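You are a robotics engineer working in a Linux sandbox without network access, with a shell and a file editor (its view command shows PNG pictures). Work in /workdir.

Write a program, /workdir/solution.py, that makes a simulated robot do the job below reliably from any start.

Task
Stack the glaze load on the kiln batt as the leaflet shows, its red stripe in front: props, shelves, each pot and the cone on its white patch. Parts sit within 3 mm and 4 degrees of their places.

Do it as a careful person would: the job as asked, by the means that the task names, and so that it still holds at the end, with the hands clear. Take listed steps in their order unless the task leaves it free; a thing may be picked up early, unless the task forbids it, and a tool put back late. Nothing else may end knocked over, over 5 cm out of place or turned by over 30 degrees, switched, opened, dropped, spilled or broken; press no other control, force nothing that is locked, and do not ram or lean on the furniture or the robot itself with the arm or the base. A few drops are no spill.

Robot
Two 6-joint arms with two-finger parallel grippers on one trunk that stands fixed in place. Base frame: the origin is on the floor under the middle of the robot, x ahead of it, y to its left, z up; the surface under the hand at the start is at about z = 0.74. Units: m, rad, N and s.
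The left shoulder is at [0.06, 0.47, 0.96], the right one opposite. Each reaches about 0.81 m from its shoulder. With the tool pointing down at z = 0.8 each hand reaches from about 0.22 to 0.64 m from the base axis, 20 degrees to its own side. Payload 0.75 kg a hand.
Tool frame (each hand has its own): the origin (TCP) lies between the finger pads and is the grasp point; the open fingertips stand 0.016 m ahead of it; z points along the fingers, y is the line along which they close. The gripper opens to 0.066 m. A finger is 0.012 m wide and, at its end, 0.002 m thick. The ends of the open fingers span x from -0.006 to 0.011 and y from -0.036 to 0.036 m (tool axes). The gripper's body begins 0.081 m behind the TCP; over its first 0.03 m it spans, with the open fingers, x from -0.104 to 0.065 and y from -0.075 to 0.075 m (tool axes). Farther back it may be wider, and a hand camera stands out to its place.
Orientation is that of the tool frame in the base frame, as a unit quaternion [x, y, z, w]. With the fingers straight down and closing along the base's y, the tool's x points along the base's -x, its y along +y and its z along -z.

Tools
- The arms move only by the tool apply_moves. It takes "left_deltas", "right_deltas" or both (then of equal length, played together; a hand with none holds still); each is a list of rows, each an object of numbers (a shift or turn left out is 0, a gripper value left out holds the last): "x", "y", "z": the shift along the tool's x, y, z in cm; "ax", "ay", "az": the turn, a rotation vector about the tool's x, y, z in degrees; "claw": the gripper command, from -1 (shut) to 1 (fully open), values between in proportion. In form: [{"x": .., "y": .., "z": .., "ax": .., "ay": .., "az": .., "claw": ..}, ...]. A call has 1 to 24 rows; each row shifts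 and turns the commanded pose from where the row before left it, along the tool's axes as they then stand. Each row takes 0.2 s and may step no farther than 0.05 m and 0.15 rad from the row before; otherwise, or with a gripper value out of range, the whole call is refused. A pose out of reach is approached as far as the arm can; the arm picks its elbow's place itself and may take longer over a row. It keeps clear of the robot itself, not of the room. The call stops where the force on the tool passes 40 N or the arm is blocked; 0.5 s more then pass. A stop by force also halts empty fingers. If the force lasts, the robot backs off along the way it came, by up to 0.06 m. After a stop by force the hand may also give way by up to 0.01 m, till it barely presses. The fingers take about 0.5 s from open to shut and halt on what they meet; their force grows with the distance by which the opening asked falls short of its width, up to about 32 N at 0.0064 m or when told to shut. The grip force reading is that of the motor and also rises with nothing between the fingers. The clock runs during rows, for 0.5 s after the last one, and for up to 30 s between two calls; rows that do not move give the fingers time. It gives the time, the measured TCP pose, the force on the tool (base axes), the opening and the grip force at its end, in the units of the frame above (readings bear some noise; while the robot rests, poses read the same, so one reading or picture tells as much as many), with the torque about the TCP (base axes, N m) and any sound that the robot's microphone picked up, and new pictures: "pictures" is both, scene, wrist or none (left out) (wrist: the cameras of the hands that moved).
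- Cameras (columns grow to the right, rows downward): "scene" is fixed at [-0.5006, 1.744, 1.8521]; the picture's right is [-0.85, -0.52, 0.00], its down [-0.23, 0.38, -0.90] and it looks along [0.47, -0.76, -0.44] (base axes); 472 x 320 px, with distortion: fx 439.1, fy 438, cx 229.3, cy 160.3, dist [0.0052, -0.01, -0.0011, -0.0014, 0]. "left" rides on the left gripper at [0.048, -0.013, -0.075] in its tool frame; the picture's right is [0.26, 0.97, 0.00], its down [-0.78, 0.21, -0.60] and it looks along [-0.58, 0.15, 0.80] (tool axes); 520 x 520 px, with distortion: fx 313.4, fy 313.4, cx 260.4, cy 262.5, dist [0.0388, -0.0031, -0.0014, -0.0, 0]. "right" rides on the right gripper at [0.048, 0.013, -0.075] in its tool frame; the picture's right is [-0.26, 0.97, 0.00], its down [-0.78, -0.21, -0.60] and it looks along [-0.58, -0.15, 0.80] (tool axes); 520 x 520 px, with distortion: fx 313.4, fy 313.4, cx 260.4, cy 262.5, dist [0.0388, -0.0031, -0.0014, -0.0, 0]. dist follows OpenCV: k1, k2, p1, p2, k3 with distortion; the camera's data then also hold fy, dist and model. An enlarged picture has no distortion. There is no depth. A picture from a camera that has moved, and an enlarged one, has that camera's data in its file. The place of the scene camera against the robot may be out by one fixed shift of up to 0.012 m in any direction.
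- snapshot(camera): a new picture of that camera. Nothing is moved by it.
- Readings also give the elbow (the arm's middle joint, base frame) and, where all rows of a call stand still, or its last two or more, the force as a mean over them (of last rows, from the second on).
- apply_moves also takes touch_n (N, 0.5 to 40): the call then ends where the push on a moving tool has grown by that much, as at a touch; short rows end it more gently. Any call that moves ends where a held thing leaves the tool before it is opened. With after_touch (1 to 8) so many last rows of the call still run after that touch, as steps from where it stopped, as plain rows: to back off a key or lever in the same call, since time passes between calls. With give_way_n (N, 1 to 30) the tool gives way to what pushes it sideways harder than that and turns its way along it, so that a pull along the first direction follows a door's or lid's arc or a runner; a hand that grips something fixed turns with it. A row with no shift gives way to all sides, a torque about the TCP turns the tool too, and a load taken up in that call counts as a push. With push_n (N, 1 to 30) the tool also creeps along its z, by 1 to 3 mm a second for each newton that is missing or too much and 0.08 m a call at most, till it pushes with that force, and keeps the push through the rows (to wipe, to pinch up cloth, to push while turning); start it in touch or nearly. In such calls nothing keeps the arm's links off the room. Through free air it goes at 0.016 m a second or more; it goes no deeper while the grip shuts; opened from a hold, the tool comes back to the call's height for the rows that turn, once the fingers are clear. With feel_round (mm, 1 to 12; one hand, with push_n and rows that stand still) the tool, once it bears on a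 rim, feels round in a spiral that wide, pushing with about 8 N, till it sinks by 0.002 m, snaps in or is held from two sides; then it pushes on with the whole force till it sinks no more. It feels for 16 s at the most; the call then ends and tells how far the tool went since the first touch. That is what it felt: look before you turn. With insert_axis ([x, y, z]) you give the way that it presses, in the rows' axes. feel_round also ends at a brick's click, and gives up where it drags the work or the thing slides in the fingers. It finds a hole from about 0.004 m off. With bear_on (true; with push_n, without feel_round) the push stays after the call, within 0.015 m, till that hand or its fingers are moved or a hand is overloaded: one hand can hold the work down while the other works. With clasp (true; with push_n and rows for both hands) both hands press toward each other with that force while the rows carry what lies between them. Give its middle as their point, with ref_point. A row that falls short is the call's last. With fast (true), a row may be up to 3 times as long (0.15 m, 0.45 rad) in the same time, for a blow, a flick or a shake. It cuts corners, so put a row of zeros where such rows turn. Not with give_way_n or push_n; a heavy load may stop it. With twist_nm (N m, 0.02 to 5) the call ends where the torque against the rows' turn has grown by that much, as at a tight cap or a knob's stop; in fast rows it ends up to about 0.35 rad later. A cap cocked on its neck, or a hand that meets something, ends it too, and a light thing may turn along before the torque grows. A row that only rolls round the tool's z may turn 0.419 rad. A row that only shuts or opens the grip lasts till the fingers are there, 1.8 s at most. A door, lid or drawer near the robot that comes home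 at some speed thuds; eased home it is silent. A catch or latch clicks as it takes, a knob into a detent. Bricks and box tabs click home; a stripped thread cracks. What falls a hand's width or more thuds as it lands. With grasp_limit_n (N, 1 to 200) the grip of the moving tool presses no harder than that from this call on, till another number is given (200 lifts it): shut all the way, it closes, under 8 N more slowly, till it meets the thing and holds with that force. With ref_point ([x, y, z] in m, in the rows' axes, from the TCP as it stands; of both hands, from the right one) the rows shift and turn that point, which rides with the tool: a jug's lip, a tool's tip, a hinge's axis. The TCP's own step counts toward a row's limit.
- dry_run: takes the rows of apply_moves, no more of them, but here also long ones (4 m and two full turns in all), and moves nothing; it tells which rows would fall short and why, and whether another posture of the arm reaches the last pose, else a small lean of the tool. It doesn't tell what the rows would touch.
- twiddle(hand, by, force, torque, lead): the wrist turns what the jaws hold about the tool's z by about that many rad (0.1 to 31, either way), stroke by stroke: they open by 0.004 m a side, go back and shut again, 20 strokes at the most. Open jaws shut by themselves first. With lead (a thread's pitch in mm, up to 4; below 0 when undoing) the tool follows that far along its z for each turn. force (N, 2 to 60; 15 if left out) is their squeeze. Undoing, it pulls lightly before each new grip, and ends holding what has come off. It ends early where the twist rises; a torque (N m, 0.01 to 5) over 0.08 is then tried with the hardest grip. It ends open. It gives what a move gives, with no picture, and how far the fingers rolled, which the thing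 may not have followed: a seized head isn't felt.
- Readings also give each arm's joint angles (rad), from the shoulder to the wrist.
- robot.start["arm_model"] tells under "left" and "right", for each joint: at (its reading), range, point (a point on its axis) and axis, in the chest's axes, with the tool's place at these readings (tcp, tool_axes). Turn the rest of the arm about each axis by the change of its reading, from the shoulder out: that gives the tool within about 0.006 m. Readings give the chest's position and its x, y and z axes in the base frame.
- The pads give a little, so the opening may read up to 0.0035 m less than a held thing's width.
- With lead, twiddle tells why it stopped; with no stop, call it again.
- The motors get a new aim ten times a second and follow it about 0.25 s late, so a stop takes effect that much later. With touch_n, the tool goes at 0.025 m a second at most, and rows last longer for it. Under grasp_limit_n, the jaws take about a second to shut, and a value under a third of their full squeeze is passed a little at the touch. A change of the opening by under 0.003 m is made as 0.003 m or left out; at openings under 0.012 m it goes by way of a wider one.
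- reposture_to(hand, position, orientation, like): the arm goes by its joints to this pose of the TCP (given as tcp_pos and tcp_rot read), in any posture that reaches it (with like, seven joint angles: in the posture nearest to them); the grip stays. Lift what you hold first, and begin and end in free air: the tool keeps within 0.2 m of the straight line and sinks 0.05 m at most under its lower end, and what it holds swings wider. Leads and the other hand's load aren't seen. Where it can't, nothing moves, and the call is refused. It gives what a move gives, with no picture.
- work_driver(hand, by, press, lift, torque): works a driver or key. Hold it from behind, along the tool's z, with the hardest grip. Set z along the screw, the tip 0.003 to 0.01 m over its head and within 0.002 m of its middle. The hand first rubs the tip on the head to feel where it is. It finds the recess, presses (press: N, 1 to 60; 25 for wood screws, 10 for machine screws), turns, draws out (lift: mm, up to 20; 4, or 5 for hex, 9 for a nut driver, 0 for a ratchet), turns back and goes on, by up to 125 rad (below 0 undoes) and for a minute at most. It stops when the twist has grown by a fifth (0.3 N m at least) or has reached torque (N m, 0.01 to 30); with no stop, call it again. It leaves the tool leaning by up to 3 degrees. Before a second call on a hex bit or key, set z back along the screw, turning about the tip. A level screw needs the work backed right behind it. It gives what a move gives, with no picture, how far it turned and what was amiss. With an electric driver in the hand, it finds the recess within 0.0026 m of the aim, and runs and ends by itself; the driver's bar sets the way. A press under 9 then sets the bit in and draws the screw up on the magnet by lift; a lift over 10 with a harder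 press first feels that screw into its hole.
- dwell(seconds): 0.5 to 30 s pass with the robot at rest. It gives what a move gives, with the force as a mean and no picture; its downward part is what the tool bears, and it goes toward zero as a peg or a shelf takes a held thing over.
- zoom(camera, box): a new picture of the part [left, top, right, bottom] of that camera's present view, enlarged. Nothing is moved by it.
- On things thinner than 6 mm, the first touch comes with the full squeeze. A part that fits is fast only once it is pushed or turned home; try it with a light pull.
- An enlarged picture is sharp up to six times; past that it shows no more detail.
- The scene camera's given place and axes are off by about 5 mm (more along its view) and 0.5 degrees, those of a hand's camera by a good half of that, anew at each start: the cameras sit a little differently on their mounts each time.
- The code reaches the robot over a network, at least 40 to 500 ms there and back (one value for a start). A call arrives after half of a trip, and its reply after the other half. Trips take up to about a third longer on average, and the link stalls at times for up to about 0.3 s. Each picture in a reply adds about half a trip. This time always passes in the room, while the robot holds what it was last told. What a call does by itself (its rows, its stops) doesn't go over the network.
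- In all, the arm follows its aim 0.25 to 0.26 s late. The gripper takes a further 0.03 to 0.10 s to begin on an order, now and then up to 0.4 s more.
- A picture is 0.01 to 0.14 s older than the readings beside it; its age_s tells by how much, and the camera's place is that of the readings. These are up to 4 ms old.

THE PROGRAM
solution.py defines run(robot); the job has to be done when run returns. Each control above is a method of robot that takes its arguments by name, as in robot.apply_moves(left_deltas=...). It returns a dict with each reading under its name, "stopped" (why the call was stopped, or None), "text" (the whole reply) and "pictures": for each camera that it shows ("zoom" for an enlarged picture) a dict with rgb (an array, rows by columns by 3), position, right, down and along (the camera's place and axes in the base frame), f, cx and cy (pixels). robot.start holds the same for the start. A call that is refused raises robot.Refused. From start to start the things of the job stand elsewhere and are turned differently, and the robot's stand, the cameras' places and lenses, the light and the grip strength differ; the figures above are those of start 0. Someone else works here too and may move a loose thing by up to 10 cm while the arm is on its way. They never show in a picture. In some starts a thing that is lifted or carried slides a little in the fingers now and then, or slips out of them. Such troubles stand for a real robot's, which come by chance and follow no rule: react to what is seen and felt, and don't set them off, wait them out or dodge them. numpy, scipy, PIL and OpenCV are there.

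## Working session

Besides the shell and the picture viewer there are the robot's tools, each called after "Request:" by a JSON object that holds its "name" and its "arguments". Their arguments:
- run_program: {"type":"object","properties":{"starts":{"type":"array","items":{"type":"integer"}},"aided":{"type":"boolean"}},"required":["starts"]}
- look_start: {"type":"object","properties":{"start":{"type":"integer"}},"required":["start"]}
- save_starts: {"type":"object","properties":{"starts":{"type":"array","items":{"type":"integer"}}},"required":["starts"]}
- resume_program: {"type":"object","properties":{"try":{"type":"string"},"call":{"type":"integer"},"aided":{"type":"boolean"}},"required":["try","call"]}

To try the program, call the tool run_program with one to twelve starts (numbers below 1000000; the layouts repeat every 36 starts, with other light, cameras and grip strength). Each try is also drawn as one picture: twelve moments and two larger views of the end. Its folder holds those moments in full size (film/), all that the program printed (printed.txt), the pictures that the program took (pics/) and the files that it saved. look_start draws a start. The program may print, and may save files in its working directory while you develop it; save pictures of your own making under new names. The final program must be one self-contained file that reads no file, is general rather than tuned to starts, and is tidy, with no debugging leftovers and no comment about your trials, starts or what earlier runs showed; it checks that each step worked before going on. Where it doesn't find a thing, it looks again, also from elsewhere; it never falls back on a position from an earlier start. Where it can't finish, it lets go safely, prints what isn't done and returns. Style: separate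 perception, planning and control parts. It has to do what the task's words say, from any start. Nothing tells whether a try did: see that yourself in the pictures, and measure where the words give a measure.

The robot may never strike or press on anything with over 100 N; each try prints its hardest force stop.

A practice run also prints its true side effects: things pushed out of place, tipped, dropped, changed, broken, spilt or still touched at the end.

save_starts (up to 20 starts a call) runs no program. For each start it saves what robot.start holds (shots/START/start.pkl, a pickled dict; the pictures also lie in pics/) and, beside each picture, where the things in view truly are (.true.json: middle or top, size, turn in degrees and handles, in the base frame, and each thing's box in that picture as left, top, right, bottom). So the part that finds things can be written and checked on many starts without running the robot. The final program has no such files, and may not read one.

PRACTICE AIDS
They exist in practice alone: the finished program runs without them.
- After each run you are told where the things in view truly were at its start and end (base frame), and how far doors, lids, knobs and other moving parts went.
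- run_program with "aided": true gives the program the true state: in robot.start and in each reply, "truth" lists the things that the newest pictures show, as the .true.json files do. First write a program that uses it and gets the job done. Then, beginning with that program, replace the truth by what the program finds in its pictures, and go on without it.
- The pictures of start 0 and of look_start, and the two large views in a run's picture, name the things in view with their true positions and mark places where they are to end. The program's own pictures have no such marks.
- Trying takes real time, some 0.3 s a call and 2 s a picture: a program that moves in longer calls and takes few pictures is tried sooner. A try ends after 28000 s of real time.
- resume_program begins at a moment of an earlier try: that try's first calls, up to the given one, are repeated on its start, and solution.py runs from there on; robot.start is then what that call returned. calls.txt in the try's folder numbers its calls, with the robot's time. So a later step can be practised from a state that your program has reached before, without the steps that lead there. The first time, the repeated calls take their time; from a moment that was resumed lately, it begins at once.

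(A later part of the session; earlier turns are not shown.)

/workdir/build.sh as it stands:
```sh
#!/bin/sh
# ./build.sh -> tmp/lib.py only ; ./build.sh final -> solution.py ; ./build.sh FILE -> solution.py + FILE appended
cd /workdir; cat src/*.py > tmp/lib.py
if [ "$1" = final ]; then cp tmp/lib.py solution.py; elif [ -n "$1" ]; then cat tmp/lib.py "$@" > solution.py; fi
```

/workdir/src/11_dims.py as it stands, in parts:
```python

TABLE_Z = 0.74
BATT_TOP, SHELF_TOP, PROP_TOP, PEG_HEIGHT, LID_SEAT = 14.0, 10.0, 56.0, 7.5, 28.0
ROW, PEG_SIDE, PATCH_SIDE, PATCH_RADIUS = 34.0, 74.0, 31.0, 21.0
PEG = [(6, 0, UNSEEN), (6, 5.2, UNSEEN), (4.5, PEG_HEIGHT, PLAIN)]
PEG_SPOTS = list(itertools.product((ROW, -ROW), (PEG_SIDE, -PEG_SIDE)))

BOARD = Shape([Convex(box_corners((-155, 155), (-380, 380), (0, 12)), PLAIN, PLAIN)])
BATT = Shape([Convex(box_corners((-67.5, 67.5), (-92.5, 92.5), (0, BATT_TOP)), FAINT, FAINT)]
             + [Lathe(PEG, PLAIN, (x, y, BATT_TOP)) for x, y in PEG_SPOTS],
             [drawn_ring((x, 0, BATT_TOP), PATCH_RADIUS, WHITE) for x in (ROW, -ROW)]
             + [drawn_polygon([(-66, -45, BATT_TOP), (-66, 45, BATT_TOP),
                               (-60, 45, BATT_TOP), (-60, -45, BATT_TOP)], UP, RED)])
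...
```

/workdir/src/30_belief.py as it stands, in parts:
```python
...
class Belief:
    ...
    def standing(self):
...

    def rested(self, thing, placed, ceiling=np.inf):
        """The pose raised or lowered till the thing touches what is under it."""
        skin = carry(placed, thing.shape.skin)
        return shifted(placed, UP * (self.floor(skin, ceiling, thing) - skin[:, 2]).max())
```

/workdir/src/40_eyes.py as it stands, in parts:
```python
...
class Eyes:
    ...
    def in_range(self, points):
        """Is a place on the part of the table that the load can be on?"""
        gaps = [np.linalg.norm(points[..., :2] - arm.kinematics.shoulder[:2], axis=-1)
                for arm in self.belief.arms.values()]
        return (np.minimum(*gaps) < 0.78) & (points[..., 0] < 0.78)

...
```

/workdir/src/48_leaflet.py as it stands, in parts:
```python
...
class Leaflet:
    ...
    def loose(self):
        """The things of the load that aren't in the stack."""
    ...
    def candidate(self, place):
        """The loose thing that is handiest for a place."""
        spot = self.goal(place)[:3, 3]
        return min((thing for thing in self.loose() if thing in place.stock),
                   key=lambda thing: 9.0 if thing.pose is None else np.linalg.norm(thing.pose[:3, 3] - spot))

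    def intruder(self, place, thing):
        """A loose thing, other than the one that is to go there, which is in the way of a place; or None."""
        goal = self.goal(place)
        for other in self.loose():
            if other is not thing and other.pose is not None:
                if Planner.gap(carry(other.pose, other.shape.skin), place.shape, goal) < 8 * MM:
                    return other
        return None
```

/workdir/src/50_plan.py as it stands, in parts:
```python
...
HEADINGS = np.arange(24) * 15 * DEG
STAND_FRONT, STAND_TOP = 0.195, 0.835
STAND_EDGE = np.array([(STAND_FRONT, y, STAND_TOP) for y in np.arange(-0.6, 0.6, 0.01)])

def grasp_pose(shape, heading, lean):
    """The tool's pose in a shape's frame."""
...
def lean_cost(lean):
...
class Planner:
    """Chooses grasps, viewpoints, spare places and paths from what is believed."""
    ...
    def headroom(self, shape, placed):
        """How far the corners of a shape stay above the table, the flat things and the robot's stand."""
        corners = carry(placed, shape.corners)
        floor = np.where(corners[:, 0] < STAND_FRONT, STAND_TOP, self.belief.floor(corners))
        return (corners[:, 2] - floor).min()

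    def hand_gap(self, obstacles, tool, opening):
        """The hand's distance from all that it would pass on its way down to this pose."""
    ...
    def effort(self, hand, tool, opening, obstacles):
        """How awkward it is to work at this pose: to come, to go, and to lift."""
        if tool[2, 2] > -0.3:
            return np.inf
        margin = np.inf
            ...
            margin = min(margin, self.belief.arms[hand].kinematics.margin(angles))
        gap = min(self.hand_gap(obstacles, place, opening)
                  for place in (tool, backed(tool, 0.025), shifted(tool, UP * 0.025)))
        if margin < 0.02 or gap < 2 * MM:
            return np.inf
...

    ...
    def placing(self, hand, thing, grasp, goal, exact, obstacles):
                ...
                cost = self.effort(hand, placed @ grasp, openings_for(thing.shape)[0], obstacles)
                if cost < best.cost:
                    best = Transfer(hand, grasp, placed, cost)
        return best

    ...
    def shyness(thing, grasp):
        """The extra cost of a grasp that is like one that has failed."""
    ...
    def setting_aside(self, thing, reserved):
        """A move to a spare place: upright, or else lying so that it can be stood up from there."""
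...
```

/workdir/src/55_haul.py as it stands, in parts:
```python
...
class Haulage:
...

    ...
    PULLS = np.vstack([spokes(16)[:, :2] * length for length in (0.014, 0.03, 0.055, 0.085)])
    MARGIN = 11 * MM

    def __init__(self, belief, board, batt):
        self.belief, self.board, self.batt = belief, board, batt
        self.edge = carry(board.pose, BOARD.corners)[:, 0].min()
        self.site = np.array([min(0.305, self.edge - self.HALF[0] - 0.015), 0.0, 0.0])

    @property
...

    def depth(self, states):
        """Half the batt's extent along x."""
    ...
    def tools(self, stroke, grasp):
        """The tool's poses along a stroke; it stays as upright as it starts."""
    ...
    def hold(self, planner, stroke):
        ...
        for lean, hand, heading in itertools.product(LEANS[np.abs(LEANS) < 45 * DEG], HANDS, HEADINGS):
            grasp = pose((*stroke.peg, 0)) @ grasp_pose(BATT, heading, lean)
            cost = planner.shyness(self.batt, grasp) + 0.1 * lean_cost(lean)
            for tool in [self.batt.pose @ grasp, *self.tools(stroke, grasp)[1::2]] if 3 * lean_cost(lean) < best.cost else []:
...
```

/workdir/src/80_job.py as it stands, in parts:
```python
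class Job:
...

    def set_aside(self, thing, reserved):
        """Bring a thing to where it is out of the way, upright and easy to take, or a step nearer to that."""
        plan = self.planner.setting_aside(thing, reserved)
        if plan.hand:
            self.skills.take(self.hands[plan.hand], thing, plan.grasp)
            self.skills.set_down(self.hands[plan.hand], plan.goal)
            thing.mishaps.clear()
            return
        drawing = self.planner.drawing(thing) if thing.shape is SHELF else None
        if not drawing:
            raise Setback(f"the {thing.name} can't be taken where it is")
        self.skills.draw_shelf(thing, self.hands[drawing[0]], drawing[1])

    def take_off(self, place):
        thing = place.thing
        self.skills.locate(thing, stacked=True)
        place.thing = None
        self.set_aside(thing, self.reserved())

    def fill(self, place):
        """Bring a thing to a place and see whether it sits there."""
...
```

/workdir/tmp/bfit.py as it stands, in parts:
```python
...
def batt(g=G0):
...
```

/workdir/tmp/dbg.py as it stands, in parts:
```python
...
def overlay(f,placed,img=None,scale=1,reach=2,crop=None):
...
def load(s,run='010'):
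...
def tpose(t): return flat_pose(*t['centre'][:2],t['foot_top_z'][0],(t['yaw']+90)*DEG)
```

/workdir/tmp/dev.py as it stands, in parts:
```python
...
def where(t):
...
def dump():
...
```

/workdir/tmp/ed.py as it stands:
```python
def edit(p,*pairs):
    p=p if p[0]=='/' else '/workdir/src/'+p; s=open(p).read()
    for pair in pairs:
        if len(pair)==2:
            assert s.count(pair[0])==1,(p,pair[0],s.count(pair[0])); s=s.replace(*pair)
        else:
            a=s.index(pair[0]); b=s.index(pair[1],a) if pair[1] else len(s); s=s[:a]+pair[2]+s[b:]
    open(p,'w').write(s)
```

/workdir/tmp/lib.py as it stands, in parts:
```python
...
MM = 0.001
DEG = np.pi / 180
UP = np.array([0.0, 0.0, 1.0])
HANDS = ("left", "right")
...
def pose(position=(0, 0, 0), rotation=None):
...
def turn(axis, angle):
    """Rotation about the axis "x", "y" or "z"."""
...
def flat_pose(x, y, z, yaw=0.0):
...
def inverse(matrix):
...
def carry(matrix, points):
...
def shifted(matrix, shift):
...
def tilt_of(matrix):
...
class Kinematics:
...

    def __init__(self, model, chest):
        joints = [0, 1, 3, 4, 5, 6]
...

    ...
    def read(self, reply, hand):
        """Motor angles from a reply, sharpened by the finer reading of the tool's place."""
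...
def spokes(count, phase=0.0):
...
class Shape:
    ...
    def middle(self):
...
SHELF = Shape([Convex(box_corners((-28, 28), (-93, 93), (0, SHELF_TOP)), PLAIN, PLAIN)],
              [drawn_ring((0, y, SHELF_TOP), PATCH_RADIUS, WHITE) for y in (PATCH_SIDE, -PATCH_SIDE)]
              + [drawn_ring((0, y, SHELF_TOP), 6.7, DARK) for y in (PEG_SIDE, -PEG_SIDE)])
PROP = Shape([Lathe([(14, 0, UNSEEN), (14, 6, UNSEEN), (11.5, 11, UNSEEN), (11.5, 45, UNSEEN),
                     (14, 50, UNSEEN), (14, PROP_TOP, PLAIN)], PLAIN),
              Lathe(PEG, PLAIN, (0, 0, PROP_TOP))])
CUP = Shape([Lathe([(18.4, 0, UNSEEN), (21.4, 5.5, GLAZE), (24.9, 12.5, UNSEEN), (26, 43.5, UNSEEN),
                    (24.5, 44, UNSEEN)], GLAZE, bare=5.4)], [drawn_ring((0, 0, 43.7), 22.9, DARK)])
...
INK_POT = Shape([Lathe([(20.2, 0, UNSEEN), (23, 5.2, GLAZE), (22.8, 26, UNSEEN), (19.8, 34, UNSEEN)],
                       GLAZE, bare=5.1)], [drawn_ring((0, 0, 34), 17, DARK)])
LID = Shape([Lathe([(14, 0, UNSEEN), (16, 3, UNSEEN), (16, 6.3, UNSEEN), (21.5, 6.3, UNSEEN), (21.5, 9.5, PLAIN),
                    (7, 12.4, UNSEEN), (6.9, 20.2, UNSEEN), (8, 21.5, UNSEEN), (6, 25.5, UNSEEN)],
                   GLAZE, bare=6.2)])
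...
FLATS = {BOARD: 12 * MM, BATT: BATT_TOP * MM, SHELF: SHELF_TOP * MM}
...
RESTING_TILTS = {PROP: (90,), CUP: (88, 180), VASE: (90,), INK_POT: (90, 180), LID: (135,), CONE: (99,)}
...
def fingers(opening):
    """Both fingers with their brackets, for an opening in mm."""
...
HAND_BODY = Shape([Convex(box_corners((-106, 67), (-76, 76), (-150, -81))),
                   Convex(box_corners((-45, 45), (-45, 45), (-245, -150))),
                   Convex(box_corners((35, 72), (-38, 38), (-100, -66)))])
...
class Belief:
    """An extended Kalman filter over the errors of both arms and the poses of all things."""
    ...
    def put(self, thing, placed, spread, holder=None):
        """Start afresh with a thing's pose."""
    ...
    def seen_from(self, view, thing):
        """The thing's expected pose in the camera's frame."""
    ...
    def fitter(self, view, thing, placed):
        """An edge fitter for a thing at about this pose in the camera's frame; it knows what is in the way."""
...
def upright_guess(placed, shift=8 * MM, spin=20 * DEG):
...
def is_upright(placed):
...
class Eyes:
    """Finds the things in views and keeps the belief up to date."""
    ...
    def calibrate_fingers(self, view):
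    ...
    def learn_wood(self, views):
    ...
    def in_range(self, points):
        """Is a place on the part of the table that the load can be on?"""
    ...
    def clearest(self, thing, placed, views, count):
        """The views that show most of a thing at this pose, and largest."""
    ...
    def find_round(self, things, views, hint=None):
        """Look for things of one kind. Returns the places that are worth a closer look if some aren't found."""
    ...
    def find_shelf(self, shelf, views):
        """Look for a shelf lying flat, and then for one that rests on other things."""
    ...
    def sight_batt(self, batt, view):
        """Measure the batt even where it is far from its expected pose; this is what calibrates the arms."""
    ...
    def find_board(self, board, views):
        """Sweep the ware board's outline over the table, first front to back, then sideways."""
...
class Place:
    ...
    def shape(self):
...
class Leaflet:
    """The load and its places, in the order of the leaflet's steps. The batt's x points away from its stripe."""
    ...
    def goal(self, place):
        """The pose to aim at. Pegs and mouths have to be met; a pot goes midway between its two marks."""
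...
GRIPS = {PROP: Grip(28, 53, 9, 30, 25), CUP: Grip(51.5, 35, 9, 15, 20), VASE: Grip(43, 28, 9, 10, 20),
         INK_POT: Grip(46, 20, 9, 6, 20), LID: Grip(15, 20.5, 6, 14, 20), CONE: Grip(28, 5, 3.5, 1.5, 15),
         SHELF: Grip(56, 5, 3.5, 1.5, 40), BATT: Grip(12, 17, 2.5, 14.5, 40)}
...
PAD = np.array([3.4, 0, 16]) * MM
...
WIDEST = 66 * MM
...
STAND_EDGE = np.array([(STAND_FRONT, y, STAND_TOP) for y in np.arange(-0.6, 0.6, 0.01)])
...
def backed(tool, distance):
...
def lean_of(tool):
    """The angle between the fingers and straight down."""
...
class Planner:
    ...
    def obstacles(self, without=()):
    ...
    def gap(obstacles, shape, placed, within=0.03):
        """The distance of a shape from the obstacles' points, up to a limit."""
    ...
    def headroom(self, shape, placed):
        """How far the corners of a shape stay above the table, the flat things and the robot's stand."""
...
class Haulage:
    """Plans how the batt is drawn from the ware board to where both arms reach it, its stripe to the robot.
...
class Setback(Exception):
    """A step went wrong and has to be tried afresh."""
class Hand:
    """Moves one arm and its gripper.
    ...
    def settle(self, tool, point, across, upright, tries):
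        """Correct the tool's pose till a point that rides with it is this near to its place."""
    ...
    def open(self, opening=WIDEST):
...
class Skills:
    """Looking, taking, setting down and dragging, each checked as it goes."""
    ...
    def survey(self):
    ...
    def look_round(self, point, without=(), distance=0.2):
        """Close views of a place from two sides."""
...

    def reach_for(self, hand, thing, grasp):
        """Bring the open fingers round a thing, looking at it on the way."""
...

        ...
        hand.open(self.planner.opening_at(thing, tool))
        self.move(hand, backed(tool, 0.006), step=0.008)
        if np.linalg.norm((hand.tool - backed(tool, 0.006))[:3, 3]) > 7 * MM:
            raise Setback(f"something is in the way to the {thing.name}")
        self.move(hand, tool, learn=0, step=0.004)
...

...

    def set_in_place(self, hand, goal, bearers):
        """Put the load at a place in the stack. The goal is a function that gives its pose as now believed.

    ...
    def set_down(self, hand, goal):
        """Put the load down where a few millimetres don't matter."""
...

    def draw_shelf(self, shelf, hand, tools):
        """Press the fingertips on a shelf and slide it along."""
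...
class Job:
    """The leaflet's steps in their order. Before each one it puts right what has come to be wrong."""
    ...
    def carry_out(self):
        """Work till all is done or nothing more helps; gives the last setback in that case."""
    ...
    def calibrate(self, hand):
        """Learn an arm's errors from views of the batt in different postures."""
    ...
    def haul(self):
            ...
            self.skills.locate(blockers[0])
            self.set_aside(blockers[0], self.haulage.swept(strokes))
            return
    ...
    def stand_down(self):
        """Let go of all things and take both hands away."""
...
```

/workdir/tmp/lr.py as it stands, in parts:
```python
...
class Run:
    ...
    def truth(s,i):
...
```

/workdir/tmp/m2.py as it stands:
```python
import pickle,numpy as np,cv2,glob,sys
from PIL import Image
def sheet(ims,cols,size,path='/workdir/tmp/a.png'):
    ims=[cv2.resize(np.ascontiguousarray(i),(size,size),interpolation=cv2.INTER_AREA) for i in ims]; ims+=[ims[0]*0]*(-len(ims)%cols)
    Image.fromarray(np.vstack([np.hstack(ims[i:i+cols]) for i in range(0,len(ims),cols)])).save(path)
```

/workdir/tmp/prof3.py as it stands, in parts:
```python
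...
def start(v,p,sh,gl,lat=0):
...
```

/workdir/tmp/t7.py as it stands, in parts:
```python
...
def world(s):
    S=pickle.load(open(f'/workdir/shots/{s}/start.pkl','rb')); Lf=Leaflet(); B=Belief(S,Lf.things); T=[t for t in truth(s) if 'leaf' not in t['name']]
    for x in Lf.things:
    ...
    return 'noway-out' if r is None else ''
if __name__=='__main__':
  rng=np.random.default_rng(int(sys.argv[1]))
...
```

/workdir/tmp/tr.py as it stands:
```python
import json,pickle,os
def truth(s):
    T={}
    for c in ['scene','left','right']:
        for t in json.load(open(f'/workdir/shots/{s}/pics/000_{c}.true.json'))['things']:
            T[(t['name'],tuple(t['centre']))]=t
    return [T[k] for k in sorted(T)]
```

```bash
cd /workdir; cat > tmp/e1.py <<'E'
from ed import edit
edit('11_dims.py',("TABLE_Z = 0.74\n","""TABLE_Z = 0.74
STAND_FRONT, STAND_TOP = 0.195, 0.835
# Leaflets lean away from the work area, so far behind and to the left of the ware board's middle.
FENCE, FENCE_SLOPE, FENCE_HEIGHT = np.array([0.175, 0.625]), 3.0, 0.28
"""))
edit('50_plan.py',("STAND_FRONT, STAND_TOP = 0.195, 0.835\n",""),
("""above the table, the flat things and the robot's stand.\"\"\"
        corners = carry(placed, shape.corners)
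        floor = np.where(corners[:, 0] < STAND_FRONT, STAND_TOP, self.belief.floor(corners))
        return (corners[:, 2] - floor).min()""",
"""above the table, the flat things and the surroundings.\"\"\"
        corners = carry(placed, shape.corners)
        return (corners[:, 2] - np.maximum(self.belief.floor(corners), self.belief.surroundings(corners))).min()"""))
edit('30_belief.py',("    def rested(self",'''    def beyond_fence(self, points):
        """How far points lie outside the work area; it is known once the ware board is found."""
        boards = [thing.pose[:2, 3] for thing in self.standing() if thing.shape is BOARD]
        if not boards:
            return np.full(points.shape[:-1], -1.0)
        offsets = points[..., :2] - boards[0]
        return np.maximum(offsets[..., 0] - FENCE[0], np.abs(offsets[..., 1]) - FENCE[1])

    def surroundings(self, points):
        """Height up to which the robot's stand and the room round the work area count as taken."""
        fence = TABLE_Z + np.minimum(FENCE_SLOPE * self.beyond_fence(points), FENCE_HEIGHT)
        return np.where(points[:, 0] < STAND_FRONT, STAND_TOP, fence)

    def rested(self'''))
edit('40_eyes.py',("        return (np.minimum(*gaps) < 0.78) & (points[..., 0] < 0.78)","        return (np.minimum(*gaps) < 0.78) & (points[..., 0] < 0.78) & (self.belief.beyond_fence(points) < -0.02 * (np.abs(points[..., 1]) > 0.5))"))
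edit('40_eyes.py',(" & (self.belief.beyond_fence(points) < -0.02 * (np.abs(points[..., 1]) > 0.5))"," & (self.belief.beyond_fence(points) < 0)"))
edit('55_haul.py',("""            grasp = pose((*stroke.peg, 0)) @ grasp_pose(BATT, heading, lean)
""","            if cost < best.cost:\n                best = T","""            if 3 * lean_cost(lean) >= best.cost:
                break
            grasp = pose((*stroke.peg, 0)) @ grasp_pose(BATT, heading, lean)
            cost = planner.shyness(self.batt, grasp)
            for tool in [self.batt.pose @ grasp, *self.tools(stroke, grasp)[1::2]]:
                cost += planner.effort(hand, tool, opening, obstacles) if cost < best.cost else 0
"""))
E
python3 - <<'E'
import re
s=open('/workdir/tmp/e1.py').read()
s=s.replace('''"""            grasp = pose((*stroke.peg, 0)) @ grasp_pose(BATT, heading, lean)
""","            if cost < best.cost:\\n                best = T",''','''"            grasp = pose((*stroke.peg, 0)) @ grasp_pose(BATT, heading, lean)","            if cost < best.cost:\\n                best = T",''')
open('/workdir/tmp/e1.py','w').write(s)
E
cd tmp && python3 e1.py && cd .. && ./build.sh && tail -16 src/55_haul.py
```

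```text
        return [pose(carry(self.resting(state), point) - rotation @ PAD, rotation)
                for state, rotation in zip(stroke.states, rotations)]

    def hold(self, planner, stroke):
        """The hand and the grasp on the peg that suit a stroke."""
        best, obstacles, opening = Transfer(), planner.obstacles([self.batt]), openings_for(BATT)[-1]
        for lean, hand, heading in itertools.product(LEANS[np.abs(LEANS) < 45 * DEG], HANDS, HEADINGS):
            if 3 * lean_cost(lean) >= best.cost:
                break
            grasp = pose((*stroke.peg, 0)) @ grasp_pose(BATT, heading, lean)
            cost = planner.shyness(self.batt, grasp)
            for tool in [self.batt.pose @ grasp, *self.tools(stroke, grasp)[1::2]]:
                cost += planner.effort(hand, tool, opening, obstacles) if cost < best.cost else 0
            if cost < best.cost:
                best = Transfer(hand, grasp, self.resting(stroke.states[-1]), cost)
        return best
```

```bash
cd /workdir; python3 - <<'E'
import sys; sys.path.insert(0,'tmp')
from ed import edit
edit('55_haul.py',("best.cost:\n                break\n            grasp","best.cost:\n                continue\n            grasp"))
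edit('70_skills.py',("""        self.move(hand, backed(tool, 0.006), step=0.008)
        if np.linalg""","""        self.move(hand, backed(tool, 0.006), step=0.008)
        hand.settle(backed(tool, 0.006), PAD, 3.5 * MM, 4 * MM, 1)
        if np.linalg"""))
E
./build.sh
cat > tmp/sim.py <<'E'
# planning-level simulation of the whole job: ideal arm, ideal eyes, random drops and moves
from dbg import *
import lib, sys, traceback
def truths(s):
    T=[t for t in truth(s) if 'leaf' not in t['name']]
    for f in __import__('glob').glob('/workdir/runs/*/dev.pkl')[:0]: pass
    for k in (36,72):
        try: T+=[t for t in truth(s+k) if all(np.linalg.norm(np.subtract(t['centre'],u['centre']))>.01 or u['name']!=t['name'] for u in T)]
        except Exception: pass
    return T
class Fake:
    Refused=KeyError
    def __init__(s,S): s.start=S
G=dict(log=[],hits=0)
def log(*a): G['log'].append(' '.join(map(str,a)))
Hand.take_stock=lambda s:None
Hand.relax=Hand.pause=lambda s:None
def follow(s,path,picture=False,learn=.5):
    J=G['job']; P=J.planner; prev=s.angles
    ob=P.obstacles([J.leaflet.board,J.batt,G.get('target')]); 
    for q in path:
        n=int(np.abs(q-prev).max()/.05)+1
        for a in np.linspace(prev,q,n+1)[1:]:
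            t=s.model.tool(a)
            g=min(P.gap(ob,fingers(round(s.opening/MM)),t),P.gap(ob,HAND_BODY,t),P.headroom(HAND_BODY,t))
            if s.load: g=min(g,P.gap(ob,s.load.shape,t@s.load.pose)+(.008 if G.get('seat') else .001))
            if g<-.0005 and G['log'][-1][:3]!='HIT': log('HIT %.0f'%(g*1e3),[f.name for f in traceback.extract_stack()[-6:-1]]); G['hits']+=1
        prev=q
    s.angles=prev; G['calls']+=1
Hand.follow=follow
def hopen(s,opening=WIDEST): s.opening=opening; s.load,s.gripping=None,False
Hand.open=hopen
def shut(s,f): s.gripping=True; s.opening=(GRIPS[G['target'].shape].width-1.5)*MM
Hand.shut=shut
Skills.view=lambda s,h:1
Skills.observe=lambda s,h:None
def tr(s,v,t,*a,**k): t.unseen=0; return True
Eyes.track=tr; Eyes.track_all=lambda *a,**k:None
Eyes.sight_batt=lambda s,b,v:tr(s,v,b)
def locate(s,t,stacked=False):
    G['target']=None
    if not s.look_round(carry(t.pose,t.shape.middle),[t],.25 if t.shape is SHELF else .2): log('NOVIEW',t.name)
    if tilt_of(t.pose)<32*DEG and G.get('placed') is t and not is_upright(t.pose): t.pose=s.belief.rested(t,flat_pose(*t.pose[:3,3]),t.pose[2,3]+.005)
    t.unseen=0
Skills.locate=locate
def press(s,h,goal,f): G['seat']=1; s.move(h,goal@inverse(h.load.pose)); G['placed']=h.load; return 0
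Skills.press_down=press
def wrapm(c,n,pre):
    o=getattr(c,n)
    def f(s,*a,**k): pre(s,*a,**k); return o(s,*a,**k)
    setattr(c,n,f)
wrapm(Skills,'reach_for',lambda s,h,t,g:(G.update(target=t,seat=1),log('reach',h.name,t.name,(t.pose[:3,3]*1e3).round(),'tilt%.0f lean%.0f'%(tilt_of(t.pose)/DEG,lean_of(t.pose@g)/DEG))))
wrapm(Skills,'draw_shelf',lambda s,t,*a:(G.update(target=t),log('draw',t.name,(t.pose[:3,3]*1e3).round())))
wrapm(Skills,'set_in_place',lambda s,*a:G.update(seat=1))
wrapm(Job,'set_aside',lambda s,t,*r,**k:log('aside',t.name))
wrapm(Setback,'__init__',lambda s,m:log('SETBACK',m))
def free_spot(J,x,centre,sigma,tilts,rng):
    B,P=J.belief,J.planner; ob=P.obstacles([J.leaflet.board,J.batt,x])
    for _ in range(300):
        tl=rng.choice(tilts); R=turn('z',rng.uniform(0,7))@turn('y',tl*DEG) if x.shape not in FLATS else turn('z',rng.normal(0,.2))@x.pose[:3,:3]
        c=np.r_[centre[:2]+rng.normal(0,sigma,2),.8]
        p=B.rested(x,pose(c-R@x.shape.middle,R),.765)
        if c[0]>.21 and J.eyes.in_range(c) and P.gap(ob,x.shape,p)>.001 and np.ptp(B.floor(carry(p,x.shape.skin),.765,x))<.001: return p
_take=Skills.take
def take(s,h,t,g):
    _take(s,h,t,g); rng=G['rng']
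    if rng.random()<G['drop'] and t.shape is not SHELF:
        c=h.tool[:3,3] if rng.random()<.7 else G['job'].batt.pose[:3,3]+rng.normal(0,.08,3)
        p=free_spot(G['job'],t,c,.03,[0,*RESTING_TILTS[t.shape][:1]*(1 if t.shape in(LID,CUP,INK_POT) else 4)],rng)
        if p is None: return
        log('DROP',t.name,(carry(p,t.shape.middle)*1e3).round(),'tilt%.0f head%.0f'%(tilt_of(p)/DEG,np.arctan2(p[1,2],p[0,2])/DEG)); G['drops']+=1
        h.load=None; h.gripping=False; t.holder=None; t.pose=p; t.unseen=3; raise Setback('slipped')
Skills.take=take
def bearings(s):
    s.skills.survey()
    for n in HANDS: s.calibrate(s.hands[n])
    s.haulage=Haulage(s.belief,s.leaflet.board,s.batt)
Job.get_bearings=bearings
def one(s,seed,drop,move):
    S=pickle.load(open(f'/workdir/shots/{s}/start.pkl','rb')); J=Job(Fake(S)); rng=np.random.default_rng(seed*100+s)
    G.update(job=J,log=['start'],hits=0,calls=0,rng=rng,drop=drop,drops=0,target=None); T=truths(s); lost=[]
    for x in J.leaflet.things:
        c=[t for t in T if all(w in t['name'] for w in x.name.split()) and not(x.name=='ink pot' and 'lid' in t['name'])]
        if not c: lost.append(x); continue
        t=c[0]; T.remove(t)
        if t['tilt']<5: P=tpose(t)
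        else:
            R=turn('z',(t['yaw']+90 if x.shape is PROP else rng.uniform(0,360))*DEG)@turn('y',t['tilt']*DEG); P=pose(t['centre']-R@x.shape.middle,R)
        J.belief.put(x,P,upright_guess(P).spread)
    if J.leaflet.board in lost or J.batt in lost: return 'skip'
    for x in lost:
        x.pose=flat_pose(0,0,0); x.pose=free_spot(J,x,J.leaflet.board.pose[:3,3]+(-.05,.25 if x.shape in(PROP,SHELF) else -.35,0),.06,[0],rng)
    if rng.random()<move:
        x=J.leaflet.things[rng.integers(1,15)]; p=free_spot(J,x,carry(x.pose,x.shape.middle),.05,[0],rng)
        if p is not None: x.pose=p; log('MOVED',x.name,(p[:3,3]*1e3).round())
    t0=time.time()
    try: r=J.carry_out(); J.stand_down()
    except Exception: r=traceback.format_exc()[-600:]
    L=G['log']; n=sum(l[:7]=='SETBACK' for l in L)-G['drops']
    open(f'/workdir/tmp/simlog/{s}_{seed}.txt','w').write('\n'.join(L))
    return f"{'OK' if r is None else 'FAIL '+str(r)} takes{sum(l[:5]=='reach' for l in L)} drops{G['drops']} setbacks{n} hits{G['hits']} {time.time()-t0:.0f}s"
if __name__=='__main__':
    seed,drop,move=int(sys.argv[1]),float(sys.argv[2]),float(sys.argv[3])
    for s in sys.argv[4:]: print(s,one(int(s),seed,drop,move),flush=True)
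E
mkdir -p tmp/simlog; cd tmp; export OMP_NUM_THREADS=1 OPENBLAS_NUM_THREADS=1; (timeout 550 python3 sim.py 0 0 0 $(seq 0 2 35) > s0.txt 2>&1 &  timeout 550 python3 sim.py 0 0 0 $(seq 1 2 35) > s1.txt 2>&1; wait); cat s0.txt s1.txt
```

```text
0 OK takes19 drops0 setbacks0 hits0 13s
2 OK takes18 drops0 setbacks0 hits0 13s
4 FAIL the cone can't be taken where it is takes15 drops0 setbacks30 hits0 143s
6 OK takes20 drops0 setbacks0 hits2 15s
8 OK takes22 drops0 setbacks0 hits0 20s
10 OK takes18 drops0 setbacks0 hits0 12s
12 OK takes18 drops0 setbacks0 hits0 13s
14 OK takes19 drops0 setbacks0 hits1 13s
16 OK takes19 drops0 setbacks0 hits0 16s
18 OK takes19 drops0 setbacks0 hits0 17s
20 OK takes19 drops0 setbacks0 hits0 13s
22 OK takes19 drops0 setbacks0 hits0 12s
24 OK takes19 drops0 setbacks0 hits0 14s
26 OK takes21 drops0 setbacks0 hits1 18s
28 OK takes19 drops0 setbacks0 hits1 13s
30 OK takes17 drops0 setbacks0 hits0 11s
32 OK takes19 drops0 setbacks0 hits1 14s
34 OK takes18 drops0 setbacks0 hits0 12s
1 OK takes19 drops0 setbacks0 hits0 15s
3 OK takes18 drops0 setbacks0 hits0 12s
5 skip
7 OK takes18 drops0 setbacks0 hits0 12s
9 OK takes20 drops0 setbacks0 hits0 15s
11 OK takes20 drops0 setbacks0 hits0 20s
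13 OK takes20 drops0 setbacks0 hits0 13s
15 skip
17 OK takes18 drops0 setbacks0 hits0 12s
19 FAIL the parts didn't come near enough to their places takes83 drops0 setbacks0 hits0 34s
21 OK takes18 drops0 setbacks0 hits0 13s
23 OK takes18 drops0 setbacks0 hits0 13s
25 OK takes18 drops0 setbacks0 hits0 12s
27 OK takes20 drops0 setbacks0 hits0 13s
29 OK takes17 drops0 setbacks0 hits0 13s
31 OK takes20 drops0 setbacks0 hits0 16s
33 OK takes19 drops0 setbacks0 hits0 14s
35 OK takes16 drops0 setbacks0 hits0 11s
```

```bash
cd /workdir/tmp; grep -B2 HIT simlog/{6,14,26,28,32}_0.txt | cut -c1-170; echo; head -14 simlog/19_0.txt; echo; grep -v "^SETBACK\|aside cone" simlog/4_0.txt | tail -5; python3 -c "
from tr import truth
for s in (4,19):
  print([(t['name'][-8:],t['centre'],t['yaw'],t['tilt']) for t in truth(s) if 'prop' not in t['name']])"
```

```text
simlog/6_0.txt-aside prop
simlog/6_0.txt-reach left prop [413. 402. 753.] tilt89 lean33
simlog/6_0.txt:HIT -3 ['take', 'grip', 'f', 'reach_for', 'travel']
--
simlog/6_0.txt-aside yellow vase
simlog/6_0.txt-reach right yellow vase [ 541. -491.  761.] tilt90 lean34
simlog/6_0.txt:HIT -3 ['set_aside', 'set_down', 'let_go', 'draw_off', 'move']
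--
simlog/14_0.txt-aside yellow vase
simlog/14_0.txt-reach right yellow vase [ 479. -378.  761.] tilt90 lean48
simlog/14_0.txt:HIT -5 ['take', 'grip', 'f', 'reach_for', 'travel']
--
simlog/26_0.txt-aside blue vase
simlog/26_0.txt-reach right blue vase [ 508. -410.  761.] tilt90 lean34
simlog/26_0.txt:HIT -7 ['set_aside', 'set_down', 'let_go', 'draw_off', 'move']
--
simlog/28_0.txt-aside prop
simlog/28_0.txt-reach left prop [454. 546. 753.] tilt89 lean12
simlog/28_0.txt:HIT -2 ['set_aside', 'set_down', 'let_go', 'draw_off', 'move']
--
simlog/32_0.txt-aside blue vase
simlog/32_0.txt-reach right blue vase [ 474. -482.  761.] tilt90 lean25
simlog/32_0.txt:HIT -4 ['set_aside', 'set_down', 'let_go', 'draw_off', 'move']

start
reach left batt [467.   6. 752.] tilt0 lean0
reach right batt [415.  22. 752.] tilt0 lean0
reach right batt [377.  29. 752.] tilt0 lean0
reach right batt [328.   1. 749.] tilt5 lean3
reach left prop [399. 147. 752.] tilt0 lean0
reach left prop [407. 207. 752.] tilt0 lean7
reach left prop [399. 267. 752.] tilt0 lean0
reach left prop [414. 400. 740.] tilt0 lean7
reach right green cup [ 312. -158.  740.] tilt0 lean7
reach right pink cup [ 371. -249.  752.] tilt0 lean0
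reach left half shelf [479. 238. 752.] tilt0 lean0
aside half shelf
reach left half shelf [569. 238. 752.] tilt0 lean0

draw half shelf [625. 190. 752.]
reach left half shelf [514. 190. 752.] tilt0 lean0
reach right blue vase [ 547. -452.  740.] tilt0 lean7
reach right yellow vase [ 696. -383.  752.] tilt0 lean21
reach right ink pot [ 547. -210.  752.] tilt0 lean0
[('bud vase', [0.547, -0.452, 0.775], -21.0, 0), (' tea cup', [0.483, -0.194, 0.774], -6.0, 0), ('lf shelf', [0.535, 0.19, 0.757], -90.0, 0), ('lf shelf', [0.625, 0.19, 0.757], -90.0, 0), (' pot lid', [0.545, -0.295, 0.765], -90.0, 0), ('d stripe', [0.505, -0.05, 0.763], -90.0, 0), (' tea cup', [0.436, -0.29, 0.774], 127.0, 0), (' ink pot', [0.547, -0.21, 0.769], -90.0, 0), ('re board', [0.575, -0.05, 0.746], -90.0, 0), ('ess cone', [0.472, -0.453, 0.772], 48.0, 33), ('bud vase', [0.696, -0.383, 0.787], 45.0, 0)]
[('bud vase', [0.413, -0.377, 0.787], -177.0, 0), (' tea cup', [0.312, -0.158, 0.762], -154.0, 0), ('lf shelf', [0.479, 0.238, 0.757], -90.0, 0), ('lf shelf', [0.569, 0.238, 0.757], -90.0, 0), (' pot lid', [0.516, -0.248, 0.765], -19.0, 0), ('d stripe', [0.467, 0.006, 0.763], -30.0, 0), (' tea cup', [0.371, -0.249, 0.774], -141.0, 0), (' ink pot', [0.491, -0.162, 0.769], -90.0, 0), ('re board', [0.519, -0.002, 0.746], -90.0, 0), ('ess cone', [0.405, -0.328, 0.781], -90.0, 0), ('bud vase', [0.518, -0.372, 0.787], 178.0, 0)]
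```

```bash
cd /workdir/tmp; python3 - <<'E'
from ed import edit
edit('/workdir/tmp/sim.py',("log('HIT %.0f'%(g*1e3),","log('HIT %.0f'%(g*1e3),'lean%.0f'%(lean_of(t)/DEG),(t[:3,3]*1e3).round(),[(o.name,k) for o in J.belief.standing() for k,sh in(('f',fingers(round(s.opening/MM))),('b',HAND_BODY)) if o is not G.get('target') and P.gap(carry(o.pose,o.shape.skin),sh,t)<0],'stand%.0f'%(1e3*min(P.gap(STAND_EDGE,HAND_BODY,t),P.gap(STAND_EDGE,fingers(round(s.opening/MM)),t))),"))
E
python3 sim.py 0 0 0 6 14 26 28 32 >/dev/null; grep -h HIT simlog/{6,14,26,28,32}_0.txt | cut -c1-100; sed -n 14,22p simlog/19_0.txt
```

```text
HIT -3 lean33 [418. 500. 818.] [] stand30 ['take', 'grip', 'f', 'reach_for', 'travel']
HIT -3 lean46 [ 490. -496.  833.] [] stand30 ['set_aside', 'set_down', 'let_go', 'draw_off', 'move']
HIT -5 lean48 [ 530. -470.  888.] [] stand30 ['take', 'grip', 'f', 'reach_for', 'travel']
HIT -7 lean46 [ 490. -505.  843.] [] stand30 ['set_aside', 'set_down', 'let_go', 'draw_off', 'move']
HIT -2 lean68 [378. 234. 821.] [('prop', 'b')] stand30 ['set_aside', 'set_down', 'let_go', 'draw_off
HIT -4 lean55 [ 478. -450.  800.] [] stand30 ['set_aside', 'set_down', 'let_go', 'draw_off', 'move']
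reach left half shelf [569. 238. 752.] tilt0 lean0
aside half shelf
reach left half shelf [490. 260. 752.] tilt0 lean0
aside half shelf
reach left half shelf [490. 260. 752.] tilt0 lean0
aside half shelf
reach left half shelf [490. 260. 752.] tilt0 lean0
aside half shelf
reach left half shelf [490. 260. 752.] tilt0 lean0
```

```bash
cd /workdir/tmp; cat > e2.py <<'E'
from ed import edit
edit('30_belief.py',("""    def beyond_fence(self, points):""","    def rested(self",'''    def beyond_fence(self, points):
        """How far points lie outside the work area; it is known once the ware board is found."""
        boards = [thing.pose[:2, 3] for thing in self.standing() if thing.shape is BOARD]
        return (points[..., :2] - (boards[0] if boards else 1.0) - FENCE).max(-1)

    def surroundings(self, points):
        """Height up to which the robot's stand and the room round the work area count as taken."""
        fence = TABLE_Z + np.minimum(FENCE_SLOPE * self.beyond_fence(points), FENCE_HEIGHT)
        return np.where(points[:, 0] < STAND_FRONT, STAND_TOP, fence)

'''))
edit('40_eyes.py',("(self.belief.beyond_fence(points) < 0)","(self.belief.beyond_fence(points) < -0.02)"))
edit('50_plan.py',("""                  for place in (tool, backed(tool, 0.025), shifted(tool, UP * 0.025)))
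""","""                  for place in (shifted(tool, UP * 0.025), *(backed(tool, way) for way in ways)))
"""),("""        gap = min(self.hand_gap(obstacles, place""","""        ways = (0, 0.025) if lean_of(tool) < 20 * DEG else (0, 0.025, 0.06, 0.1)
        gap = min(self.hand_gap(obstacles, place"""))
edit('55_haul.py',("""        self.edge = carry(board.pose, BOARD.corners)[:, 0].min()
        self.site = np.array([min(0.305, self.edge - self.HALF[0] - 0.015), 0.0, 0.0])
""","""        front = carry(board.pose, BOARD.corners[BOARD.corners[:, 0] < 0])
        self.edge = np.interp((-0.11, 0.11), *front[np.argsort(front[:, 1]), 1::-1].T).min()
        self.site = np.array([min(0.305, (self.NEAREST + self.edge) / 2), 0.0, 0.0])
"""),("    MARGIN = 11 * MM\n","    MARGIN = 11 * MM\n    NEAREST = STAND_FRONT + 0.012  # The batt's front leaves a finger this much room beside the stand.\n"),
("""        return (misses < slack * np.array([0.016, 0.022, 2.5 * DEG])).all(-1) \\
            & (states[..., 0] + self.depth(states) < self.edge - 3 * MM / slack)""",
"""        room = np.minimum(self.edge - states[..., 0], states[..., 0] - self.NEAREST) - self.depth(states)
        return (misses < slack * np.array([0.016, 0.022, 2.5 * DEG])).all(-1) & (room > 2.5 * MM / slack)"""))
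edit('48_leaflet.py',("""        \"\"\"The loose thing that is handiest for a place.\"\"\"
""","    def intruder",'''        """The loose thing that is handiest for a place: a near one, and one that stands if there is any."""
        def bother(thing):
            if thing.pose is None:
                return np.inf
            distance = np.linalg.norm((thing.pose - self.goal(place))[:3, 3])
            return distance + (distance > 0.03) * (0.5 * (tilt_of(thing.pose) > 45 * DEG) + 0.05 * len(thing.mishaps))

        return min((thing for thing in self.loose() if thing in place.stock), key=bother)

    def neighbours(self, thing):
        """The loose things that are near enough to hinder the hand at a thing, the nearest first."""
        gaps = {other: Planner.gap(carry(other.pose, other.shape.skin), thing.shape, thing.pose, 0.09)
                for other in self.loose() if other is not thing and other.pose is not None}
        return sorted((other for other in gaps if gaps[other] < 0.09), key=gaps.get)

'''))
edit('80_job.py',("    def set_aside(self","    def take_off",'''    def set_aside(self, thing, reserved):
        """Bring a thing to where it is out of the way, upright and easy to take, or a step nearer to that.

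        Where the hand can't get at it, a neighbour makes room.
        """
        berth = carry(thing.pose, thing.shape.middle) + spokes(12) * 0.07
        for mover in [thing, *self.leaflet.neighbours(thing)]:
            plan = self.planner.setting_aside(mover, reserved if mover is thing else np.vstack([reserved, berth]))
            if plan.hand:
                self.skills.take(self.hands[plan.hand], mover, plan.grasp)
                self.skills.set_down(self.hands[plan.hand], plan.goal)
                mover.mishaps.clear()
                return
            drawing = self.planner.drawing(mover) if mover.shape is SHELF else None
            if drawing:
                self.skills.draw_shelf(mover, self.hands[drawing[0]], drawing[1])
                return
        raise Setback(f"the {thing.name} can't be taken where it is")

'''))
E
python3 e2.py; cd ..; ./build.sh; cd tmp; sed -i 's/^def one(s,seed,drop,move):/Job.MOST_SETBACKS=14\n_sa=Job.set_aside\ndef sa(s,t,*r):\n    try: _sa(s,t,*r)\n    except Setback as e:\n        if "be taken" in str(e): raise RuntimeError("STUCK %s %s tilt%.0f head%.0f"%(t.name,(carry(t.pose,t.shape.middle)*1e3).round(),tilt_of(t.pose)\/DEG,np.arctan2(t.pose[1,2],t.pose[0,2])\/DEG))\n        raise\nJob.set_aside=sa\n&/; s/    except Exception: r=traceback.format_exc()\[-600:\]/    except RuntimeError as e: r=e; pickle.dump([t.pose for t in J.leaflet.things],open(f"\/workdir\/tmp\/simlog\/{s}_{seed}.pkl","wb"))\n&/' sim.py
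export OMP_NUM_THREADS=1 OPENBLAS_NUM_THREADS=1; (timeout 570 python3 sim.py 1 .15 .5 $(seq 0 2 35) > s0.txt 2>&1 &  timeout 570 python3 sim.py 1 .15 .5 $(seq 1 2 35) > s1.txt 2>&1; wait); cat s0.txt s1.txt
```

```text
0 OK takes20 drops1 setbacks0 hits0 15s
2 FAIL STUCK lid [ 507. -254.  765.] tilt135 head95 takes24 drops5 setbacks1 hits0 20s
4 FAIL STUCK cone [ 472. -453.  772.] tilt33 head-58 takes22 drops4 setbacks1 hits0 25s
6 FAIL STUCK cone [285.  32. 765.] tilt99 head-161 takes22 drops4 setbacks1 hits0 20s
8 OK takes31 drops5 setbacks0 hits0 32s
10 OK takes20 drops1 setbacks0 hits0 14s
12 FAIL STUCK prop [304. -57. 768.] tilt90 head-53 takes11 drops1 setbacks1 hits0 13s
14 OK takes31 drops8 setbacks0 hits0 28s
16 OK takes22 drops2 setbacks0 hits0 17s
18 OK takes19 drops1 setbacks0 hits0 14s
20 OK takes21 drops2 setbacks0 hits0 18s
22 FAIL STUCK prop [332. -54. 768.] tilt90 head-106 takes7 drops1 setbacks1 hits0 6s
24 OK takes19 drops0 setbacks0 hits0 14s
26 OK takes23 drops2 setbacks0 hits0 19s
28 OK takes26 drops4 setbacks0 hits0 23s
30 FAIL slipped takes81 drops1 setbacks0 hits0 160s
32 OK takes19 drops0 setbacks0 hits0 11s
34 OK takes22 drops2 setbacks0 hits0 16s
1 FAIL STUCK cone [211.  -2. 751.] tilt99 head68 takes18 drops1 setbacks1 hits0 19s
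3 FAIL STUCK prop [ 393. -124.  754.] tilt90 head66 takes24 drops6 setbacks1 hits0 50s
5 skip
7 OK takes20 drops1 setbacks0 hits0 15s
9 OK takes20 drops0 setbacks0 hits0 15s
11 FAIL STUCK lid [405. -42. 765.] tilt135 head-116 takes26 drops6 setbacks1 hits0 30s
13 FAIL STUCK lid [309.  48. 767.] tilt0 head0 takes27 drops4 setbacks1 hits0 40s
15 skip
17 FAIL STUCK ink pot [291.  55. 777.] tilt90 head111 takes16 drops1 setbacks1 hits0 16s
19 FAIL STUCK ink pot [287. -45. 771.] tilt0 head0 takes20 drops3 setbacks1 hits0 20s
21 OK takes17 drops0 setbacks0 hits0 13s
23 OK takes19 drops1 setbacks0 hits0 14s
25 FAIL STUCK prop [ 212. -151.  754.] tilt90 head-115 takes9 drops1 setbacks1 hits0 7s
27 OK takes21 drops1 setbacks0 hits0 13s
29 OK takes17 drops0 setbacks0 hits0 12s
31 FAIL STUCK ink pot [311. -51. 771.] tilt0 head0 takes22 drops4 setbacks1 hits1 17s
33 OK takes19 drops0 setbacks0 hits0 14s
35 OK takes16 drops0 setbacks0 hits0 11s
```

```bash
cd /workdir/tmp; sed -n 14,26p simlog/30_1.txt; sed -n 20,45p t3.py
```

```text
aside prop
reach left half shelf [370. 440. 740.] tilt0 lean0
aside prop
reach left half shelf [370. 440. 740.] tilt0 lean0
aside prop
reach left half shelf [370. 440. 740.] tilt0 lean0
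aside prop
reach left half shelf [370. 440. 740.] tilt0 lean0
aside prop
reach left half shelf [370. 440. 740.] tilt0 lean0
aside prop
reach left half shelf [370. 440. 740.] tilt0 lean0
aside prop
    S,V=load(s); th=make(); B=Belief(S,th); E=Eyes(B); t0=time.time(); SC.clear(); board,batt=th[:2]
    V=[v for v in V if not v.tag.startswith('near')]; E.learn_wood([v for v in V if v.tag=='survey'])
    for v in V: v.wood=E.wood[v.hand]
    for v in V[:2]: assert E.calibrate_fingers(v)
    sc=[]
    for v in [v for v in V if v.tag=='batt']:
        if batt.pose is None:
            g,_=E.find_flat(batt,[v]); W=flat_pose(*g.pose[:2,3],.752,yaw_of(g.pose)); B.put(batt,W,upright_guess(W,.03).spread)
        F=E.track(v,batt,good=.7)
        if not F:
            g,_=E.find_flat(batt,[v])
            if g.pose is None: print('nobatt'); continue
            B.turn_to(v); X=B.seen_from(v,batt); F=B.fitter(v,batt,X).fit(X,B.spread_in(v,batt),inverse(B.camera(v))@g.pose); B.accept(v,batt,F)
        sc.append(round(float(F.share),2))
    V=[v for v in V if v.tag!='batt' or 1]
    t1=time.time(); bs=E.find_board(board,[v for v in V if v.tag=='survey']); t2=time.time()
    for x in th[2:4]:
        g,v=E.find_flat(x,V)
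        if v: W=flat_pose(*g.pose[:2,3],.752,yaw_of(g.pose)); E.adopt(x,upright_guess(W),[v]+V)
    t3=time.time()
    for x in th[4:11]:
        d=E.find_round([x],V)
        if d: SC.append(str(d[0][:2].round(2)))
    t4=time.time(); d=E.find_round(th[11:],V); SC.append(str([p[:2].round(2).tolist() for p in d[:3]]))
    print(s,min(sc),'board %.2f'%bs,np.diff([t0,t1,t2,t3,t4,time.time()]).round(0),' '.join(SC[3:]),report(th,s),flush=True)
```

```bash
cd /workdir/tmp; cat > t9.py <<'E'
from dbg import *
def perceive(s):
    S,V=load(s); Lf=Leaflet(); B=Belief(S,Lf.things); E=Eyes(B); batt=Lf.batt
    V=[v for v in V if not v.tag.startswith('near')]; E.learn_wood([v for v in V if v.tag=='survey'])
    for v in V: v.wood=E.wood[v.hand]
    for v in V[:2]: E.calibrate_fingers(v)
    for v in V:
        if v.tag=='batt': E.sight_batt(batt,v)
    E.find_board(Lf.board,[v for v in V if v.tag=='survey'])
    for x in Lf.kinds[0]: E.find_shelf(x,V)
    for k in Lf.kinds[1:]: E.find_round(k,V)
    return S,V,Lf,B,E
if __name__=='__main__':
  ims=[]
  for s in map(int,sys.argv[1:]):
    S,V,Lf,B,E=perceive(s); pickle.dump([t.pose for t in Lf.things],open(f'poses{s}.pkl','wb'))
    print(s,[t.name for t in Lf.things if t.pose is None])
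    for t in Lf.things:
        if t.pose is not None and not is_upright(t.pose):
            print(t.name,carry(t.pose,t.shape.middle)*1e3,'tilt%.0f head%.0f'%(tilt_of(t.pose)/DEG,np.arctan2(t.pose[1,2],t.pose[0,2])/DEG),Planner(B).setting_aside(t,np.zeros((0,3))).cost)
            for v in E.clearest(t,t.pose,V,2):
                X=B.seen_from(v,t); ims.append(overlay(B.fitter(v,t,X),X,scale=3,crop=2.2))
  sheet(ims,4,280)
E
(python3 t9.py 6 9 33 22 > s0.txt; ) & python3 t9.py 8 24 > s1.txt; wait; python3 t9.py 4 30; cat s0.txt s1.txt
```

```text
4 ['yellow vase']
cone [ 480.91 -452.13  772.48] tilt31 head-90 4.356087463431325
30 ['blue vase', 'yellow vase', 'prop']
green cup [ 320.73 -219.89  764.07] tilt87 head-177 5.390557077644001
cone [ 393.87 -453.38  772.03] tilt29 head-92 1.1442010141239158
6 ['prop']
pink cup [ 352.3  -237.02  766.23] tilt19 head179 1.3047080981989787
yellow vase [ 525.42 -471.31  760.99] tilt90 head-97 6.753909127371987
prop [430.55 427.14 755.68] tilt100 head85 6.576403530745402
9 []
prop [454.13 570.35 750.64] tilt88 head95 7.827386473581226
33 ['pink cup']
lid [ 625.74 -252.44  755.64] tilt175 head172 inf
prop [395.79 420.26 751.62] tilt91 head80 7.169644030008785
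22 ['cone']
8 []
green cup [368.36 -81.09 763.99] tilt89 head176 6.396655715333715
yellow vase [ 550.84 -412.28  759.91] tilt92 head-118 6.588939466439445
24 ['prop']
pink cup [ 337.8  -231.59  765.07] tilt18 head178 1.0255408407792856
```

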